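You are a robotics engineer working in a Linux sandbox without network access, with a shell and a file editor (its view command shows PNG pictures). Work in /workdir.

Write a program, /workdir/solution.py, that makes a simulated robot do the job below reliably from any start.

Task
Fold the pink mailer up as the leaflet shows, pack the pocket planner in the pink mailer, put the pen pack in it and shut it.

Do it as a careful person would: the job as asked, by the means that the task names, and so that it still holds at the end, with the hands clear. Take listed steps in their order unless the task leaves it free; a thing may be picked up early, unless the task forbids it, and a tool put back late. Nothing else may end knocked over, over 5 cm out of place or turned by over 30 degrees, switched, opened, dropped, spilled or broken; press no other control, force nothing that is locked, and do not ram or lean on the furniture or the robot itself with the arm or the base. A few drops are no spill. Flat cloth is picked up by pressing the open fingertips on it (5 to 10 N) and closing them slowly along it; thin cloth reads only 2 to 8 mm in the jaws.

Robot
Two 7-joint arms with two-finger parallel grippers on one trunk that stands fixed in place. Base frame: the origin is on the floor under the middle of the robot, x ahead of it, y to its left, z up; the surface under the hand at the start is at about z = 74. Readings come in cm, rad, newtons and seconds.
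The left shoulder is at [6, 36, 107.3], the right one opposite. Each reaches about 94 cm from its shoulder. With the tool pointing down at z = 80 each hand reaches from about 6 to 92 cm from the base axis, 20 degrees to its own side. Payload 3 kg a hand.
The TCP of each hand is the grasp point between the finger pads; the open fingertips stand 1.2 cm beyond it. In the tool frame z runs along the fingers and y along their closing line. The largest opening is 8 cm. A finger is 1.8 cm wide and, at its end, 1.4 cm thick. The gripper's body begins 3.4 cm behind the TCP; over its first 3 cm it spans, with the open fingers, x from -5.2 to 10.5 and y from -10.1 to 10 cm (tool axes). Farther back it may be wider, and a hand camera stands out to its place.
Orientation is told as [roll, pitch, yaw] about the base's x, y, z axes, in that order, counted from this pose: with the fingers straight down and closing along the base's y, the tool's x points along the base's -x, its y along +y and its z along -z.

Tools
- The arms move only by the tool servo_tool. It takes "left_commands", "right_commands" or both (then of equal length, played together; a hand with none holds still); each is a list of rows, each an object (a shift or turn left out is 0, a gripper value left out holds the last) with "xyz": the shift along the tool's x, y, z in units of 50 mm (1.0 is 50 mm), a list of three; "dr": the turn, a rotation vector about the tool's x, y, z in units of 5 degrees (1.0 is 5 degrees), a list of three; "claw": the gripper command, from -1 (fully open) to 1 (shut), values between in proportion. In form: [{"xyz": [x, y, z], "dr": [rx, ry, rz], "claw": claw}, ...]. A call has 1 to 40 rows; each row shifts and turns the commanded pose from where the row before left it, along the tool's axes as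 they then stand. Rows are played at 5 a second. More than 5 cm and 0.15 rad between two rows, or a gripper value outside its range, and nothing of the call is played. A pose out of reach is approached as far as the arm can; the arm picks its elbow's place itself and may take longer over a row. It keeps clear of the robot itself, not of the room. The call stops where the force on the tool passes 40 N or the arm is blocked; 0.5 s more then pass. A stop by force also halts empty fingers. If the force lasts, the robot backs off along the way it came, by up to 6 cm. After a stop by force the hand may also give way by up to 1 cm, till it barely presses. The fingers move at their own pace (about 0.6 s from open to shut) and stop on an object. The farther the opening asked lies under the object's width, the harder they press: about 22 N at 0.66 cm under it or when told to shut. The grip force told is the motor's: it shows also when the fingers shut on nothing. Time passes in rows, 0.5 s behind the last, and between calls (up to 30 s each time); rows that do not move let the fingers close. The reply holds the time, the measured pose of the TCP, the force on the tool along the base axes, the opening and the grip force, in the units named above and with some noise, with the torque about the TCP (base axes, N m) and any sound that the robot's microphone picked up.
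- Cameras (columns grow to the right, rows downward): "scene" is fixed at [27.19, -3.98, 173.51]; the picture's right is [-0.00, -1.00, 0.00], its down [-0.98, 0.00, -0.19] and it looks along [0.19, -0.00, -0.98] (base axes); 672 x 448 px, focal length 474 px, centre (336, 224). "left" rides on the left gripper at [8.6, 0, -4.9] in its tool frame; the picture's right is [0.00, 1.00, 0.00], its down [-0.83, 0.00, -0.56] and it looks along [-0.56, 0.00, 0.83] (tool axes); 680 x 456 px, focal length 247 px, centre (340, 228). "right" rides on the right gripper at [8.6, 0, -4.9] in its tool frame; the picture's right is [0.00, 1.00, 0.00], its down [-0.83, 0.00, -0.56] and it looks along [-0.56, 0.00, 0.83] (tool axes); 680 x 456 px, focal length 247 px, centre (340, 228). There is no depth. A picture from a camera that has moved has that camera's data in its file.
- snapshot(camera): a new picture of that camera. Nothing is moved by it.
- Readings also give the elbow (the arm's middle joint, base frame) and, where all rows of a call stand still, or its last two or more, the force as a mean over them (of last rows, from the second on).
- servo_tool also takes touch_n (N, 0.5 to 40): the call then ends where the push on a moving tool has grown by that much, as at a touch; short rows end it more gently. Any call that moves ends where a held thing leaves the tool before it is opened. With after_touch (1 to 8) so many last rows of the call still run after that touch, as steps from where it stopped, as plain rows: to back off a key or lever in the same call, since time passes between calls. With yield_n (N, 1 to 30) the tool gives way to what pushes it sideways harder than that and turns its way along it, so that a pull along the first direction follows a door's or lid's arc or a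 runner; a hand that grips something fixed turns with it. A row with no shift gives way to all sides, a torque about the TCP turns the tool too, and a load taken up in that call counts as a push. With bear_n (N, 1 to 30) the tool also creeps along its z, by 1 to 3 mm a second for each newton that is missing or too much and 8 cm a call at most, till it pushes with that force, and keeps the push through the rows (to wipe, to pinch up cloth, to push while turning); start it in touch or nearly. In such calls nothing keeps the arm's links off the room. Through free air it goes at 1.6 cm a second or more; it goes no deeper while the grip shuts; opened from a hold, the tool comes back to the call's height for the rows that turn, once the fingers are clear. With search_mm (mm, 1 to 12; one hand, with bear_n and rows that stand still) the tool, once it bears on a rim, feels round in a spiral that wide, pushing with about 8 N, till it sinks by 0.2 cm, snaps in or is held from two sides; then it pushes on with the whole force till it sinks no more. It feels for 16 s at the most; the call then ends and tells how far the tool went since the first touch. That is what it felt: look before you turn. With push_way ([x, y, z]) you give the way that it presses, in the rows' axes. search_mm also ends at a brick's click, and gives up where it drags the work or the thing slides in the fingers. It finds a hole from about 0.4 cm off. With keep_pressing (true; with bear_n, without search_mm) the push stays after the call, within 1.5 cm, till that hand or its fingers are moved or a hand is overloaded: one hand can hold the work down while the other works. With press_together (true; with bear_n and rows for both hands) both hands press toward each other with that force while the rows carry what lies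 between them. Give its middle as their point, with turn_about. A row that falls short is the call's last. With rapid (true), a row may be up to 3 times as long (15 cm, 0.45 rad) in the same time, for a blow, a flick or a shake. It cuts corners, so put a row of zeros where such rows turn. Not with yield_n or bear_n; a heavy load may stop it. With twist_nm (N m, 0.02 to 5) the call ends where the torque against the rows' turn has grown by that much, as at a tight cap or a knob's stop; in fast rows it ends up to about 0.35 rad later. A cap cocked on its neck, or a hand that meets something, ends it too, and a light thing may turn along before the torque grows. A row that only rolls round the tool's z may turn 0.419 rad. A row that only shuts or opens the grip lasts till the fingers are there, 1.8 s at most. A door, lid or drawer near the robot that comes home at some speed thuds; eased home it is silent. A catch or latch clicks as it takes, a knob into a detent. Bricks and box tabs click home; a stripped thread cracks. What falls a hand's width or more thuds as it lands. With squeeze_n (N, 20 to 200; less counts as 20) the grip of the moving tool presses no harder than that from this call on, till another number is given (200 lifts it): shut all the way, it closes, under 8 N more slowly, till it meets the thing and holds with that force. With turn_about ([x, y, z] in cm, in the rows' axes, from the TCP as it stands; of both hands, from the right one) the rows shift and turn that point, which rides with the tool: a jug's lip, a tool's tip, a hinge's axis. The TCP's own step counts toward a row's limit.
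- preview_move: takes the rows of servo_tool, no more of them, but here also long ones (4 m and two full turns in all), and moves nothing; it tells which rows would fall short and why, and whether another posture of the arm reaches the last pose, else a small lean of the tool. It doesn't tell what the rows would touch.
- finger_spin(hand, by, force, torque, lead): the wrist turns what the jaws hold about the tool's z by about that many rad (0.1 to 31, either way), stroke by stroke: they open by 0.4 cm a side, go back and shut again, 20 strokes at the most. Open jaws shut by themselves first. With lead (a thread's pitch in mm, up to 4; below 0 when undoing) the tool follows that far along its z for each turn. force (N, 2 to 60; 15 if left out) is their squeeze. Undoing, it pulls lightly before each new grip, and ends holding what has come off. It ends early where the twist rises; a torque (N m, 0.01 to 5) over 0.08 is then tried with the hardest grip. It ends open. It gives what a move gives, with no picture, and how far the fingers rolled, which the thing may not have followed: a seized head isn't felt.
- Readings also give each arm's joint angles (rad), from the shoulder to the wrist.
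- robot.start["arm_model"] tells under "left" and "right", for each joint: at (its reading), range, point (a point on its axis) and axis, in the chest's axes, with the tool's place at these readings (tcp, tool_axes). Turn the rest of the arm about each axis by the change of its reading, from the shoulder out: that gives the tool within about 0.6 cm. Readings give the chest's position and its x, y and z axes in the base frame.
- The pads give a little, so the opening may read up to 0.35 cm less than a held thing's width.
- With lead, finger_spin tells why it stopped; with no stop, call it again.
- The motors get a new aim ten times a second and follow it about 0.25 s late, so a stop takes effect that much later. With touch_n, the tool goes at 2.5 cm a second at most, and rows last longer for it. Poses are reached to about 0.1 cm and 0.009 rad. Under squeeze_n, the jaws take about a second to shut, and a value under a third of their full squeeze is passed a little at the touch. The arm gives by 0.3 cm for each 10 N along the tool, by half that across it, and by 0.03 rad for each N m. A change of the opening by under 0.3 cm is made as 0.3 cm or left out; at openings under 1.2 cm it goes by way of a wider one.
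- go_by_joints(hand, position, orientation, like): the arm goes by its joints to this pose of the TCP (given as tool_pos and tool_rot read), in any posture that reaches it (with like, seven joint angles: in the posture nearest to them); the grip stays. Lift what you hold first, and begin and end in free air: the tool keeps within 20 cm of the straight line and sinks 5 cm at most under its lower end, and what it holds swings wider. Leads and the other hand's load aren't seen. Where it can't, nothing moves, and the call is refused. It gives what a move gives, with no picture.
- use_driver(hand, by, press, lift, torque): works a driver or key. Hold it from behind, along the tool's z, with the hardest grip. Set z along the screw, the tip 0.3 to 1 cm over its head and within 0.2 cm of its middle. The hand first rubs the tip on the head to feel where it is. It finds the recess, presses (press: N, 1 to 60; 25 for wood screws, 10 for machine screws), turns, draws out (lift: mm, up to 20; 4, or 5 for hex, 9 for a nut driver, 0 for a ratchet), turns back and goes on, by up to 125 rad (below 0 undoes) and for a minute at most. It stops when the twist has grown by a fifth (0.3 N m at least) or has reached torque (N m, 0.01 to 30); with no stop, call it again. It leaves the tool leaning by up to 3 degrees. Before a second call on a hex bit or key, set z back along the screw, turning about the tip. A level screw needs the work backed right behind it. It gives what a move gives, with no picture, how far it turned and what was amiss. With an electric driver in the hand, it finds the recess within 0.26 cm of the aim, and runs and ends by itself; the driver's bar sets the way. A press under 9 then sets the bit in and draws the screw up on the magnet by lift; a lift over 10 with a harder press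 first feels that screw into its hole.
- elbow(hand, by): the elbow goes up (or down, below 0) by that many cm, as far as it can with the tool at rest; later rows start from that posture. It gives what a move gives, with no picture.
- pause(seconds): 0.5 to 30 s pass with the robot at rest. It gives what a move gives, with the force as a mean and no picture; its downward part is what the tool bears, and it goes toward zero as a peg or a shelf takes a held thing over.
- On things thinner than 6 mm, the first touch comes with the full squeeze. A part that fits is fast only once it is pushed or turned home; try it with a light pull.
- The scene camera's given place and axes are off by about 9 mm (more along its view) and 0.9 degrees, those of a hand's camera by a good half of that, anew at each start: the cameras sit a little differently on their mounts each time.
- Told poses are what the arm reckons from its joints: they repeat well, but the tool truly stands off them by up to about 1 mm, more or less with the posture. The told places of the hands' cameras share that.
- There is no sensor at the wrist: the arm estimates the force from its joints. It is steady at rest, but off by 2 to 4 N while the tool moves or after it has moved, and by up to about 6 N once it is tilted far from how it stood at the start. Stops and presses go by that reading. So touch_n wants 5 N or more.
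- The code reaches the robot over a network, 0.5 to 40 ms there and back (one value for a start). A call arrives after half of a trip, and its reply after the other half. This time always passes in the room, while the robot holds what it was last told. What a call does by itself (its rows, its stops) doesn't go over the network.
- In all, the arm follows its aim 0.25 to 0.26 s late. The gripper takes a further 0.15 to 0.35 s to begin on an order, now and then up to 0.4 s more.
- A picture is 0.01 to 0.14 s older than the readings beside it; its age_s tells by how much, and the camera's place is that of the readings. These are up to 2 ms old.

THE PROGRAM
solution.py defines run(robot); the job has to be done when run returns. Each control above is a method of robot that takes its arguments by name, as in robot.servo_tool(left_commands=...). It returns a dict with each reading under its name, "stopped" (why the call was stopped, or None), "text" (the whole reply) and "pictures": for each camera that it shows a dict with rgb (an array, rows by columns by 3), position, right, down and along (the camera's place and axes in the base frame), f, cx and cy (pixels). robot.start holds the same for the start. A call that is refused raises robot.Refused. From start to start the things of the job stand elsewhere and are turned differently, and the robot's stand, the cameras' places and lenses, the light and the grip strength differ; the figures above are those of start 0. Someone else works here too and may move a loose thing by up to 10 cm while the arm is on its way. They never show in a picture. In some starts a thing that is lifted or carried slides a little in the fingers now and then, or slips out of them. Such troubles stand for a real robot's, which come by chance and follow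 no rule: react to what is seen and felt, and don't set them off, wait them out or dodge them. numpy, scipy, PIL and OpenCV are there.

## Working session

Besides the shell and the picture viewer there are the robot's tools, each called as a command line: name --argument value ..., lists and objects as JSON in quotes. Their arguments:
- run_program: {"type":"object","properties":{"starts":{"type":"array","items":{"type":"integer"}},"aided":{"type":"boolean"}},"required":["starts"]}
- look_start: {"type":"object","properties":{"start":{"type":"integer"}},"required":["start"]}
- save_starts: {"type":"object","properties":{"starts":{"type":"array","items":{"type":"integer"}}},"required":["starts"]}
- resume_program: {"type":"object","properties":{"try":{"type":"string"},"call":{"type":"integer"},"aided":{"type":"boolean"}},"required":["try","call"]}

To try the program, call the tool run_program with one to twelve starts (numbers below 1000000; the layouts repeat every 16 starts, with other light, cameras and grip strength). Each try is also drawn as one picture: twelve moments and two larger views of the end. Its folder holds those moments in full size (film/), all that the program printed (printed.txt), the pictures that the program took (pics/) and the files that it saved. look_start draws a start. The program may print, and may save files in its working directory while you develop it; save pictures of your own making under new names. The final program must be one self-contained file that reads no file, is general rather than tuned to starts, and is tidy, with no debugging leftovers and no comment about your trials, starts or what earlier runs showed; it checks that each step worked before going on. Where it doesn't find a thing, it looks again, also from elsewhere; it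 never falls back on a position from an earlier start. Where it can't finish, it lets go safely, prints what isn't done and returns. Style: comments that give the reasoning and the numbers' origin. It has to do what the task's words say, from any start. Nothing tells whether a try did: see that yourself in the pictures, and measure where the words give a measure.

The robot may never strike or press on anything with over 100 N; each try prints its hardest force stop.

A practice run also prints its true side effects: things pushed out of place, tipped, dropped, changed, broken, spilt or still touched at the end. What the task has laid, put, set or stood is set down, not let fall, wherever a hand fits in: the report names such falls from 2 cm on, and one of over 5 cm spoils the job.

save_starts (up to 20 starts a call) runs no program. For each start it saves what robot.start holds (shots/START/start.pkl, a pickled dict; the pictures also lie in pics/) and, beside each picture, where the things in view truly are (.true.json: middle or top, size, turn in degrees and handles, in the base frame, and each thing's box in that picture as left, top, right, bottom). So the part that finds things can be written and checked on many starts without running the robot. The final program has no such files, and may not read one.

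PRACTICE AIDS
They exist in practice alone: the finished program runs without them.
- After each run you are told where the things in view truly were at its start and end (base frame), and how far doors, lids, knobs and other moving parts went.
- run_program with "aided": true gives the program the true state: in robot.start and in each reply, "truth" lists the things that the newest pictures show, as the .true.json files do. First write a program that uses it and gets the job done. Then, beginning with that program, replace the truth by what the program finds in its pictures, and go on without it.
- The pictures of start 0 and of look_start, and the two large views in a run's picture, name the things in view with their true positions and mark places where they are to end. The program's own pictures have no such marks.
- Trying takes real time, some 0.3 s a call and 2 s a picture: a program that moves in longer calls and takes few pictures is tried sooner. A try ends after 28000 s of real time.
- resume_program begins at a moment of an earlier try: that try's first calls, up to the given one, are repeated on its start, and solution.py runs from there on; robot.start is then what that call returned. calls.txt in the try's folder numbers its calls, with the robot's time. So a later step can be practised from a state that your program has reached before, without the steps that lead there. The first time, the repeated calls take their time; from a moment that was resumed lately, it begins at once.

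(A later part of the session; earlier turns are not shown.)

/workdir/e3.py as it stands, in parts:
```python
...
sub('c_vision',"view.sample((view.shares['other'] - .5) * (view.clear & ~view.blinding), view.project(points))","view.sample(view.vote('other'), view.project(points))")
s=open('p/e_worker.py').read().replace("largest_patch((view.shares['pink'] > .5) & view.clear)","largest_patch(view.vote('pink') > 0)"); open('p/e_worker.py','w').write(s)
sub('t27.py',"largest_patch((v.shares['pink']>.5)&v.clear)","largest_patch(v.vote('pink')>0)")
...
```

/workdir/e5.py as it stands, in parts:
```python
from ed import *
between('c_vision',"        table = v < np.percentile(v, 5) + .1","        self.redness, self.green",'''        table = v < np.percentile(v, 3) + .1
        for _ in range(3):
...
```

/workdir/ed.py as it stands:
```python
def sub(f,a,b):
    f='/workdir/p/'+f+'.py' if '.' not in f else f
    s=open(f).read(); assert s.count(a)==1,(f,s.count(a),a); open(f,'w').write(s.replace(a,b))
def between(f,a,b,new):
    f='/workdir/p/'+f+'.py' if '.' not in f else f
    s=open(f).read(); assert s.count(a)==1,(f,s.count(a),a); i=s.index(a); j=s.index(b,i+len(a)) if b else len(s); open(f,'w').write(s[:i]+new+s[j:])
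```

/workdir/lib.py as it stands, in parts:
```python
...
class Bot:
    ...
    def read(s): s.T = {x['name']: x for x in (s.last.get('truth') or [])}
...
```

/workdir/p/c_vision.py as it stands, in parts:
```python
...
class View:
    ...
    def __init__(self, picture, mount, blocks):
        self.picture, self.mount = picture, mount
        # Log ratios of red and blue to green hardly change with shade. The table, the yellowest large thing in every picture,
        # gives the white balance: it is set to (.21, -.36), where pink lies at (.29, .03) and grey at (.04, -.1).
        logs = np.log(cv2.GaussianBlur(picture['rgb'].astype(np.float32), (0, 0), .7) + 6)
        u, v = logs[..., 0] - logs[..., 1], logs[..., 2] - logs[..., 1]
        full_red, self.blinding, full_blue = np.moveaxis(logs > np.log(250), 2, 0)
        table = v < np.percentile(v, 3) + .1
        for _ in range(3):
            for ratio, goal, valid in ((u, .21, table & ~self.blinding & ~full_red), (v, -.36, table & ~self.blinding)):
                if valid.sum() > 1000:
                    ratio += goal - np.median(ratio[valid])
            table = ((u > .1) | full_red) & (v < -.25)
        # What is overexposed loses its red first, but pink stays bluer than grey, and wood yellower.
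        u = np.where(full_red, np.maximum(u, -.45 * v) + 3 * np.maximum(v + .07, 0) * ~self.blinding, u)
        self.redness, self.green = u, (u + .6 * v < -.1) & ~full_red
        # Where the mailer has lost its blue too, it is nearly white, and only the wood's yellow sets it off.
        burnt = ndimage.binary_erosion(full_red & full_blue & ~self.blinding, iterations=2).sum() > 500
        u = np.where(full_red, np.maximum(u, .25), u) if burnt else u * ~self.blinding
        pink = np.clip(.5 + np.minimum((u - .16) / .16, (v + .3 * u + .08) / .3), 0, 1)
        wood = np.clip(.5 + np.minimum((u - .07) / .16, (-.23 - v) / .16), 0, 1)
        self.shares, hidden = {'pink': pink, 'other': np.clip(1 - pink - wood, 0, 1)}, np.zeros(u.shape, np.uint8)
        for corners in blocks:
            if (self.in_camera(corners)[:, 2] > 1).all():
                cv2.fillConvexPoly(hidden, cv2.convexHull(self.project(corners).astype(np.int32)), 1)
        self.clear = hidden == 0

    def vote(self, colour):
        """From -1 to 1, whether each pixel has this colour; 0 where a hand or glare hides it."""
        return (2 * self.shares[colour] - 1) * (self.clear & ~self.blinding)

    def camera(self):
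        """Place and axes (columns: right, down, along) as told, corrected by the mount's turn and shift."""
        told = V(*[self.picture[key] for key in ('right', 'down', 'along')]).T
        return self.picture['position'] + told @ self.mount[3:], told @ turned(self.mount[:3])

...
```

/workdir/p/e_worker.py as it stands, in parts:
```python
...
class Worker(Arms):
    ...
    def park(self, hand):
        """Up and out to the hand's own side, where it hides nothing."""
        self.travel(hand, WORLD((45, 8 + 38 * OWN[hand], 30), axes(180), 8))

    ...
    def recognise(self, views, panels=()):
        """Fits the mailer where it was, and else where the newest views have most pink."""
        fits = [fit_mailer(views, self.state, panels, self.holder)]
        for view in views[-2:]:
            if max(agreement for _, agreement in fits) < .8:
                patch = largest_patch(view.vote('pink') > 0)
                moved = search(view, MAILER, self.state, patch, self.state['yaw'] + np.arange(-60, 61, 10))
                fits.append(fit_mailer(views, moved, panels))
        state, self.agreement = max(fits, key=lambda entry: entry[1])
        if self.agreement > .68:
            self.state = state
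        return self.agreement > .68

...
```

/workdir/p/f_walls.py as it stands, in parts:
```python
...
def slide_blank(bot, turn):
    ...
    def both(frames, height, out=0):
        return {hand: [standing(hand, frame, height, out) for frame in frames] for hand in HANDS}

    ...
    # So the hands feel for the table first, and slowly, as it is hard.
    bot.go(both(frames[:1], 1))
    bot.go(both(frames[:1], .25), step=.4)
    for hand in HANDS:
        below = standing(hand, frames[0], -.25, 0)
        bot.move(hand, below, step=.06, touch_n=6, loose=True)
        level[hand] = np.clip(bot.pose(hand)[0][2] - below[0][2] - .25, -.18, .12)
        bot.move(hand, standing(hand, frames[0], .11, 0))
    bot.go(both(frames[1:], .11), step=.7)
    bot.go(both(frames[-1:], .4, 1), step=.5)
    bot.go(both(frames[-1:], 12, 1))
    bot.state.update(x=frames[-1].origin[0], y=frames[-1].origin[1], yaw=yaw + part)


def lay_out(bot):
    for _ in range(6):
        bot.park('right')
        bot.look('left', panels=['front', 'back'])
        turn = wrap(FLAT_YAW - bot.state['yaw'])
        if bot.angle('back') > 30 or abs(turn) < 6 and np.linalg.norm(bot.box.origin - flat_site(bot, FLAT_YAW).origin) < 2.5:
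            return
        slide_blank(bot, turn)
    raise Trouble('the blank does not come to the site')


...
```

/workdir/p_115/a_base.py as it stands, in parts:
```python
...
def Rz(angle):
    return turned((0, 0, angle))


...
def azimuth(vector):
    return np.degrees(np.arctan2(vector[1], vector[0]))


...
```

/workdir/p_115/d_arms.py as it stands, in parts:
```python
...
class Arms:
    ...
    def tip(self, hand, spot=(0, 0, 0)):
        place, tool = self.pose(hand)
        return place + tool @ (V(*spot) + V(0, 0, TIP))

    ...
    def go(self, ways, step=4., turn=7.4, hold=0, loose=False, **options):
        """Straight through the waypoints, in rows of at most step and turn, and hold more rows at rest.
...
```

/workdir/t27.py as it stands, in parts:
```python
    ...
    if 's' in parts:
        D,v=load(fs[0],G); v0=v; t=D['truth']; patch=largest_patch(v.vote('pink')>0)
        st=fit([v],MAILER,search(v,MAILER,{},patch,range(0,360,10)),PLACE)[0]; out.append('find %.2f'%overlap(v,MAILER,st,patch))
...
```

View /workdir/v/a.png

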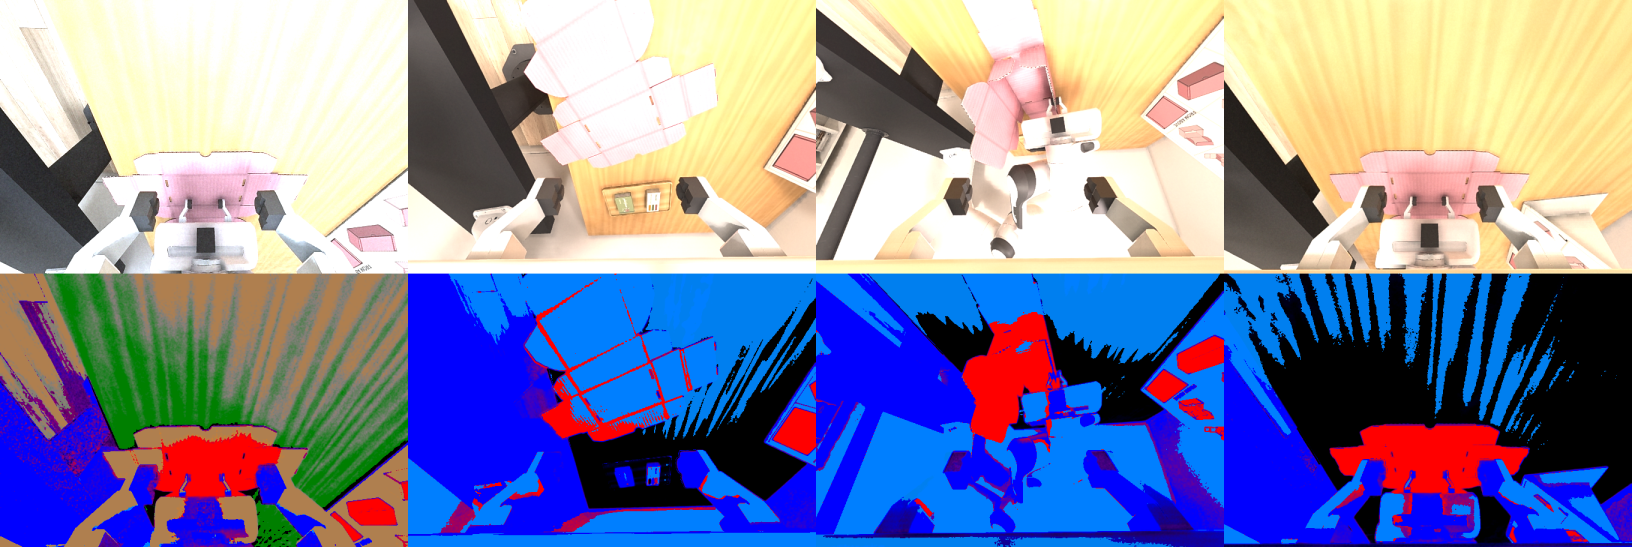

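```bash
cd /workdir; cat > e6.py <<'E'
from ed import *
between('c_vision',"        # Where the mailer has lost","        pink = np.clip",'''        # Beside a table this bright the mailer is nearly white, and only the wood's yellow sets it off.
        burnt = (picture['rgb'][..., 1][table] > 205).sum() > table.sum() / 2
        u = np.where(full_red, np.maximum(u, .25), u) if burnt else u * ~self.blinding
''')
sub('c_vision',"full_red, self.blinding, full_blue = np.moveaxis(logs > np.log(250), 2, 0)","full_red, self.blinding = logs[..., 0] > np.log(250), logs[..., 1] > np.log(250)")
E
python e6.py; (python t27.py '122_start1013' slci plain > o1.txt 2>&1; python t27.py '121_start1018' slci plain >> o1.txt 2>&1;  python t27.py '113_start13[45]' slci plain >> o1.txt 2>&1) & (python t27.py '113_start133' slci bright,blindwarm > o2.txt 2>&1; python t27.py '113_start1[23][27]' slci plain >> o2.txt 2>&1); wait; cat o1.txt o2.txt; python t17.py '122_start218'; cat t17.py
```

```text
122_start1013 plain agree 0.82 0.91 find 0.94 cal 0.89 [ 0.08 -0.1  -0.05] dm 0.06 depth 89.5/89.5 droop 0/19 droop 0/13
121_start1018 plain agree 0.06 0.89 find 0.99 cal 0.97 [ 0.02 -0.04  0.12] dm 0.08 depth 100.0/100.0 
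   look 58 the front wall 0.06 [-4.86  2.48 -2.99] [60. 99.] 
   confirm 314 ding the wings 0.61 [ 0.19  0.12 -0.45] 
   confirm 336 sing the wings 0.82 [ 0.29 -0.45  0.24] droop 0/19 droop 0/13
113_start134 plain agree 0.81 0.94 find 0.94 cal 0.96 [-0.01  0.01  0.19] dm 0.01 depth 79.5/79.0 
   confirm 326 sing the wings 0.78 [ 0.29  0.41 -0.23] droop 0/19 droop 0/14
113_start135 plain agree 0.84 0.92 find 0.98 cal 0.94 [-0.04 -0.    0.08] dm 0.03 depth 87.5/87.0 droop 0/18 droop 0/14
113_start133 bright agree 0.78 0.88 find 0.94 cal 0.84 [-0.02 -0.05 -0.07] dm 0.06 depth 91.5/88.5 
   look 33 the front wall 0.78 [-0.05 -0.01 -0.01] [81. -0.] droop 0/18 droop 0/14
113_start133 blindwarm agree 0.74 0.85 find 0.96 cal 0.79 [-0.02 -0.03 -0.04] dm 0.08 depth 100.0/88.5 
   look 33 the front wall 0.79 [0.01 0.01 0.  ] [82. -0.] 
   look 55 the front wall 0.82 [-0.04 -0.01  0.06] [65. -1.] 
   confirm 39 the front wall 0.49 [-0.17  0.28 -0.02] 
   confirm 312 ding the wings 0.54 [-0.1  -0.11  0.06] droop 1/18 droop 0/14
113_start127 plain agree 0.08 0.90 find 0.99 cal 0.95 [0.08 0.01 0.12] dm 0.00 depth 89.5/89.5 
   look 82 the front wall 0.08 [ 0.86 -5.69 -7.75] [60. -1.] 
   confirm 356 sing the wings 0.87 [ 0.2  -0.43  0.16] droop 0/19 droop 0/14
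113_start132 plain agree 0.82 0.91 find 0.95 cal 0.94 [-0.03 -0.02 -0.04] dm 0.00 depth 85.5/86.5 
   confirm 274 ding the wings 0.84 [ 0.24 -0.27  0.47] 
   confirm 297 sing the wings 0.93 [ 0.21 -0.43  0.25] droop 0/19 droop 0/13 
   confirm 434 aising the lid 0.74 [ 0.29 -0.43  0.05]
122_start218 STOP ['32-49', '56-109 F=70']
import sys,glob,re,numpy as np
for d in sorted(glob.glob('runs/%s'%sys.argv[1])):
    out=[]; a=None
    for l in open(d+'/trace.txt'):
        if l.startswith('raising the back'): break
        if 'STOP' in l and 'limit' in l: out.append('STOP')
        if 'level' in l: out.append(re.sub(r'\s+',' ',l.split('[')[1][:-2]).replace('0.','.'))
        m=re.match(r'\s+#(\d+) L\[(.*?)\] F\[(.*?)\] g(\S+) R\[(.*?)\] F\[(.*?)\] g(\S+) M\[(.*?)\] (\S+)',l)
        if m:
            b=[np.array(x.split(),float) for x in m.groups()]
            if max(b[1][2],b[4][2])<.8:
                if a is None: a=b
                last=b
            elif a is not None and b[1][2]>5:
                t=np.radians(b[8][0]); R=np.array([[np.cos(t),-np.sin(t)],[np.sin(t),np.cos(t)]])
                e=[np.linalg.norm(R@a[k][:2]+b[7][:2]-b[k][:2]) for k in (1,4)]
                if a[3]<.1: out.append('=> %.1f %.1f\n     '%tuple(e))
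                a=None
    print(d[5:],'|'.join(out), [l.split('#')[1].strip() for l in open(d+'/trace.txt') if l.startswith('raising the front')])
```

```bash
cd /workdir; cat > e7.py <<'E'
from ed import *
between('c_vision','''        """From -1 to 1, whether''',"    def camera",'''        """From -1 to 1, whether each pixel has this colour. Glare counts little, and what the hands hide not at all."""
        return (2 * self.shares[colour] - 1) * self.clear * np.where(self.blinding, .3, 1)

''')
s=open('p/e_worker.py').read().replace("view.vote('pink') > 0)","view.vote('pink') > .35)"); open('p/e_worker.py','w').write(s)
sub('t27.py',"v.vote('pink')>0)","v.vote('pink')>.35)")
between('f_walls',"    bot.go(both(frames[1:], .11), step=.7)","def lay_out",'''    # A finger that catches on the table ends the stroke early, and the next stroke goes on from there.
    bot.go(both(frames[1:], .11), step=.7, loose=True)
    yaw = azimuth(bot.tip('left') - bot.tip('right')) - azimuth(notch['left'] - notch['right'])
    bot.state.update(zip('xy', bot.tip('left') - Rz(yaw) @ notch['left']), yaw=yaw)
    bot.go(both([bot.box], .4, 1), step=.5)
    bot.go(both([bot.box], 12, 1))


''')
sub('f_walls',"    for _ in range(6):\n        bot.park('right')","    for _ in range(7):\n        bot.park('right')")
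E
python e7.py; (python t27.py '122_start1013' slci plain > o1.txt 2>&1; python t27.py '121_start1018' slci plain >> o1.txt 2>&1;  python t27.py '113_start13[45]' sl plain >> o1.txt 2>&1) & (python t27.py '113_start133' sl bright,blindwarm > o2.txt 2>&1; python t27.py '113_start1[23][27]' sl plain >> o2.txt 2>&1); wait; cat o1.txt o2.txt; sed -n 6,40p p/c_vision.py
```

```text
122_start1013 plain agree 0.82 0.91 find 0.94 cal 0.89 [ 0.08 -0.1  -0.05] dm 0.06 depth 89.5/89.5 droop 0/19 droop 0/13
121_start1018 plain agree 0.06 0.89 find 0.99 cal 0.97 [ 0.02 -0.04  0.12] dm 0.08 depth 100.0/100.0 
   look 58 the front wall 0.06 [-4.86  2.48 -2.99] [60. 99.] 
   confirm 314 ding the wings 0.61 [ 0.19  0.12 -0.45] 
   confirm 336 sing the wings 0.82 [ 0.29 -0.45  0.24] droop 0/19 droop 0/13
113_start134 plain agree 0.81 0.94 find 0.95 cal 0.96 [-0.01  0.01  0.19] dm 0.01 depth 79.5/79.0
113_start135 plain agree 0.84 0.92 find 0.98 cal 0.94 [-0.04 -0.    0.08] dm 0.03 depth 87.5/87.0
113_start133 bright agree 0.78 0.88 find 0.96 cal 0.84 [-0.02 -0.05 -0.07] dm 0.06 depth 91.5/88.5 
   look 33 the front wall 0.78 [-0.04 -0.01 -0.01] [81. -0.]
113_start133 blindwarm agree 0.74 0.85 find 0.96 cal 0.79 [-0.02 -0.03 -0.04] dm 0.08 depth 100.0/88.5 
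   look 33 the front wall 0.79 [0.01 0.01 0.  ] [82. -0.]
113_start127 plain agree 0.08 0.90 find 0.99 cal 0.95 [0.08 0.01 0.12] dm 0.00 depth 89.5/89.5 
   look 82 the front wall 0.08 [ 0.86 -5.69 -7.75] [60. -1.]
113_start132 plain agree 0.82 0.91 find 0.96 cal 0.94 [-0.03 -0.02 -0.04] dm 0.00 depth 85.5/86.5


class View:
    """A picture of a hand's camera, sorted by colour, with the parts that the hands hide."""

    def __init__(self, picture, mount, blocks):
        self.picture, self.mount = picture, mount
        # Log ratios of red and blue to green hardly change with shade. The table, the yellowest large thing in every picture,
        # gives the white balance: it is set to (.21, -.36), where pink lies at (.29, .03) and grey at (.04, -.1).
        logs = np.log(cv2.GaussianBlur(picture['rgb'].astype(np.float32), (0, 0), .7) + 6)
        u, v = logs[..., 0] - logs[..., 1], logs[..., 2] - logs[..., 1]
        full_red, self.blinding = logs[..., 0] > np.log(250), logs[..., 1] > np.log(250)
        table = v < np.percentile(v, 3) + .1
        for _ in range(3):
            for ratio, goal, valid in ((u, .21, table & ~self.blinding & ~full_red), (v, -.36, table & ~self.blinding)):
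                if valid.sum() > 1000:
                    ratio += goal - np.median(ratio[valid])
            table = ((u > .1) | full_red) & (v < -.25)
        # What is overexposed loses its red first, but pink stays bluer than grey, and wood yellower.
        u = np.where(full_red, np.maximum(u, -.45 * v) + 3 * np.maximum(v + .07, 0) * ~self.blinding, u)
        self.redness, self.green = u, (u + .6 * v < -.1) & ~full_red
        # Beside a table this bright the mailer is nearly white, and only the wood's yellow sets it off.
        burnt = (picture['rgb'][..., 1][table] > 205).sum() > table.sum() / 2
        u = np.where(full_red, np.maximum(u, .25), u) if burnt else u * ~self.blinding
        pink = np.clip(.5 + np.minimum((u - .16) / .16, (v + .3 * u + .08) / .3), 0, 1)
        wood = np.clip(.5 + np.minimum((u - .07) / .16, (-.23 - v) / .16), 0, 1)
        self.shares, hidden = {'pink': pink, 'other': np.clip(1 - pink - wood, 0, 1)}, np.zeros(u.shape, np.uint8)
        for corners in blocks:
            if (self.in_camera(corners)[:, 2] > 1).all():
                cv2.fillConvexPoly(hidden, cv2.convexHull(self.project(corners).astype(np.int32)), 1)
        self.clear = hidden == 0

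    def vote(self, colour):
        """From -1 to 1, whether each pixel has this colour. Glare counts little, and what the hands hide not at all."""
        return (2 * self.shares[colour] - 1) * self.clear * np.where(self.blinding, .3, 1)
```

```bash
cd /workdir && python mk.py final && wc -l solution.py && python -m pyflakes solution.py; ls p; cat mk.py
```

```text
1495 lines
1494 solution.py
a_base.py
b_shapes.py
c_vision.py
d_arms.py
e_worker.py
f_walls.py
g_lid.py
h_run.py
"""mk.py [final] | mk.py KEY=VALUE ..."""
import sys,glob
s=''.join(open(f).read() for f in sorted(glob.glob('/workdir/p/*.py')))
if sys.argv[1:]!=['final']:
    o=dict(TRUTH=0,QUIET=0,VERBOSE=(),FIRST=None,LAST=None,COUNT=None,EXP=None,ONCE=0,FROM='*')
    for a in sys.argv[1:]: k,v=a.split('=',1); o[k]=eval(v)
    s+='\n'+''.join('%s = %r\n'%kv for kv in o.items())+open('/workdir/dev.py').read()+(open('/workdir/'+o['EXP']).read() if o['EXP'] else '')
open('/workdir/solution.py','w').write(s); compile(s,'s','exec'); print(len(s.split('\n')),'lines')
python3.13: No module named pyflakes
```

```bash
cd /workdir && cat p/a_base.py p/b_shapes.py
```

```text
import cv2
import numpy as np
from scipy import ndimage
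from scipy.optimize import least_squares
from scipy.spatial.transform import Rotation

# ---------------------------------------------------------------- geometry
# Lengths are in cm and angles in degrees unless a name says otherwise.

TABLE = 74.0                    # height of the work top
HANDS = ('left', 'right')
DOWN = np.diag([-1., 1., -1.])  # the tool's axes where its orientation reads zero
TIP = 1.23                      # the fingertips stand this far beyond the TCP


class Trouble(Exception):
    """A step has not worked."""


def V(*values):
    return np.array(values, float)


def sin(angle):
    return np.sin(np.radians(angle))


def cos(angle):
    return np.cos(np.radians(angle))


def turned(vector):
    """Rotation matrix of a rotation vector in degrees."""
    return cv2.Rodrigues(np.radians(V(*vector)))[0]


def Rx(angle):
    return turned((angle, 0, 0))


def Ry(angle):
    return turned((0, angle, 0))


def Rz(angle):
    return turned((0, 0, angle))


def wrap(angle):
    return (angle + 180) % 360 - 180


def azimuth(vector):
    return np.degrees(np.arctan2(vector[1], vector[0]))


def span(first, last, step):
    """From first to last in equal steps no longer than step."""
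    return np.linspace(first, last, int(np.ceil(abs(last - first) / step - 1e-9)) + 1)


def blend(keys, step):
    """Values along the polyline through keys (the first left out), none changing by more than step."""
    keys = np.array(keys, float)
    return [a + (b - a) * t for a, b in zip(keys, keys[1:]) for t in span(0, 1, step / max(step, np.abs(b - a).max()))[1:]]


def axes(heading, lean=0, toward=None):
    """Tool axes: fingers down and camera toward heading, then leant by lean, by default to the camera's side."""
    toward = heading if toward is None else toward
    return Rz(toward) @ Ry(lean) @ Rz(heading - toward - 180) @ DOWN


class Frame:
    """Axes in which moves are planned. Mirrored, it turns a move for one side of the mailer into that for the other."""

    def __init__(self, origin, matrix):
        self.origin, self.matrix = V(*origin), matrix

    def point(self, local):
        return self.origin + self.matrix @ V(*local)

    def local(self, point):
        return self.matrix.T @ (V(*point) - self.origin)

    def child(self, origin=(0, 0, 0), matrix=np.eye(3)):
        return Frame(self.point(origin), self.matrix @ matrix)

    def side(self, sign):
        return self.child(matrix=np.diag([sign, 1., 1.]))

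    def __call__(self, place, tool, gap=None, spot=(0, 0, 0)):
        """Waypoint (TCP, axes, opening) that puts spot (tool axes, from between the fingertips) at place."""
        tcp = self.point(V(*place) - tool @ (V(*spot) + V(0, 0, TIP)))
        return tcp, self.matrix @ tool @ np.diag([1, np.sign(np.linalg.det(self.matrix)), 1]), gap


def on_table(x, y, yaw=0):
    return Frame((x, y, TABLE), Rz(yaw))


# ---------------------------------------------------------------- shapes
# The mailer's frame has its origin under the middle of the floor, x along the length and y toward the lid. Its sides
# are named +1 and -1 after their x. The die line is measured from top views of the flat blank. Every crease lies in the
# middle of the board, and its angle counts from flat toward the inside of the box.

BOARD = .29
HALF = BOARD / 2
END, SIDE = 5.4, 8.82           # creases round the floor: front and back wall at y = -/+ END, side walls at x = -/+ SIDE
EAR_X, WING_X = 8.48, 7.67      # creases of the ears and of the lid's wings
WALL, ROLL, LID = 5.9, .67, 10.48   # height of back and side walls, width of a side wall's top, depth of the lid
RIM = HALF + WALL               # height of the lid's hinge


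def die_line():
    """Panels as name: (parent, point of the crease, its axis, outline on the flat blank), parents first."""
    def whole(half):
        return half + [(-x, y) for x, y in half[::-1]]

    panels = {
        'floor': (None, None, None, whole([(SIDE, -END), (SIDE, END)])),
        'front': ('floor', (0, -END), (-1, 0), whole([(0.1, -9.95), (.85, -10.3), (1.2, -11.15), (EAR_X, -11.15), (EAR_X, -END)])),
        'back': ('floor', (0, END), (1, 0), whole([(EAR_X, END), (EAR_X, 11.3)])),
        'lid': ('back', (0, 11.3), (1, 0), whole([(WING_X, 11.3), (WING_X, 21.78)])),
        'tuck': ('lid', (0, 21.78), (1, 0), whole([(7.25, 21.78), (7.25, 24.9), (7, 26), (6.2, 26.8), (5.1, 27.08)]))}
    ear = [(EAR_X, 5.65), (13.02, 5.65), (13.42, 6.05), (13.42, 9.37), (11.02, 10.8), (EAR_X, 10.97)]
    wing = [(WING_X, 11.6), (8.8, 11.87), (9.7, 12.41), (10.6, 13.32), (12.68, 15.95), (12.68, 19.4), (WING_X, 21.13)]
    for s in (1, -1):
        for name, parent, outline in (
                ('front ear', 'front', [(x, -y) for x, y in ear[::-1]]), ('back ear', 'back', ear), ('wing', 'lid', wing),
                ('outer', 'floor', [(SIDE, -5.49), (14.72, -5.49), (14.72, 5.49), (SIDE, 5.49)]),
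                ('top', ('outer', s), [(14.72, -5.03), (15.39, -5.03), (15.39, 5.03), (14.72, 5.03)]),
                ('inner', ('top', s), [(15.39, -5.03), (21.07, -4.77), (21.07, 4.77), (15.39, 5.03)])):
            panels[name, s] = parent, (s * outline[0][0], 0), (0, -s), [(s * x, y) for x, y in outline[::s]]
    return panels


class Mailer:
    """The mailer as pink faces. Its state holds x, y, yaw and the angle of each panel that isn't flat."""
    colour = 'pink'
    panels = die_line()

    def __init__(self):
        # Two faces a panel, each anticlockwise from outside. The cut edges show white fluting, so they are kept apart:
        # rims has those of the panels whose angle can't always be told from the outline.
        self.flat, self.faces, self.rims, count = {}, [], {}, 0
        for name, (_, point, axis, outline) in self.panels.items():
            self.flat[name] = V(*[(x, y, HALF) for x, y in outline], *[(x, y, -HALF) for x, y in outline[::-1]])
            upper, lower = count + np.arange(2 * len(outline)).reshape(2, -1)
            self.faces += [upper, lower]
            count += 2 * len(outline)
            if name in ('front', 'tuck') or name[0] in ('front ear', 'back ear', 'wing'):
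                free = np.abs((V(*outline) - point) @ (axis[1], -axis[0])) > .1
                self.rims[name] = [[upper[i], upper[i - 1], lower[-i], lower[-i - 1]] for i in range(len(outline))
                                   if free[i] and free[i - 1] or name != 'front' and (free[i] or free[i - 1])]

    def corners(self, state):
        poses = {'floor': (Rz(state['yaw']), V(state['x'], state['y'], TABLE + HALF))}
        for name, (parent, point, axis, _) in self.panels.items():
            if parent:
                (matrix, shift), fold = poses[parent], turned(V(*axis, 0) * state.get(name, 0))
                poses[name] = matrix @ fold, shift + matrix @ (V(*point, 0) - fold @ V(*point, 0))
        return np.vstack([self.flat[name] @ matrix.T + shift for name, (matrix, shift) in poses.items()])


MAILER = Mailer()


def block(xs, ys, zs):
    return V(*[(x, y, z) for x in xs for y in ys for z in zs])


class Item:
    """A thing to pack, as a block of which the top is seen. Its state holds x, y, z of the middle and yaw."""
    colour, rims, faces = 'top', {}, [np.array((1, 5, 7, 3))]

    def __init__(self, name, size, redness, green):
        self.name, self.size, self.redness, self.green = name, V(*size), redness, green

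    def frame(self, state):
        return Frame((state['x'], state['y'], state['z']), Rz(state['yaw']))

    def corners(self, state):
        frame = self.frame(state)
        return block(*[(-s / 2, s / 2) for s in self.size]) @ frame.matrix.T + frame.origin


# The planner's top has a redness of -.04, the pen pack's .05, and the tray's .16: the limits lie between them. Most of the
# planner is green, and one of the three pens that are printed on the pack.
PLANNER = Item('pocket planner', (10, 5.6, 1.7), .05, (.5, 1))
PENS = Item('pen pack', (11, 4.2, 1.7), .105, (.01, .4))


def hand_blocks(gap):
    """Blocks round fingers, body, camera and wrist in tool axes, a little larger than they are."""
    fingers = [np.vstack([block((-1.2, 1.2), (s * (gap / 2 - .3), s * (gap / 2 + 1.7)), (TIP + .3, -.7)),
                          block((-1.4, 1.4), (s * gap / 2, s * (gap / 2 + 3)), (-1.9, -3.6))]) for s in (1, -1)]
    return fingers, [block((-2.5, 2.5), (-10.6, 10.6), (-3.1, -10)), block((-5.6, 11.8), (-2.2, 2.2), (-4, -10.5)),
                     block((-5.5, 5.5), (-5.5, 5.5), (-10, -24))]
```

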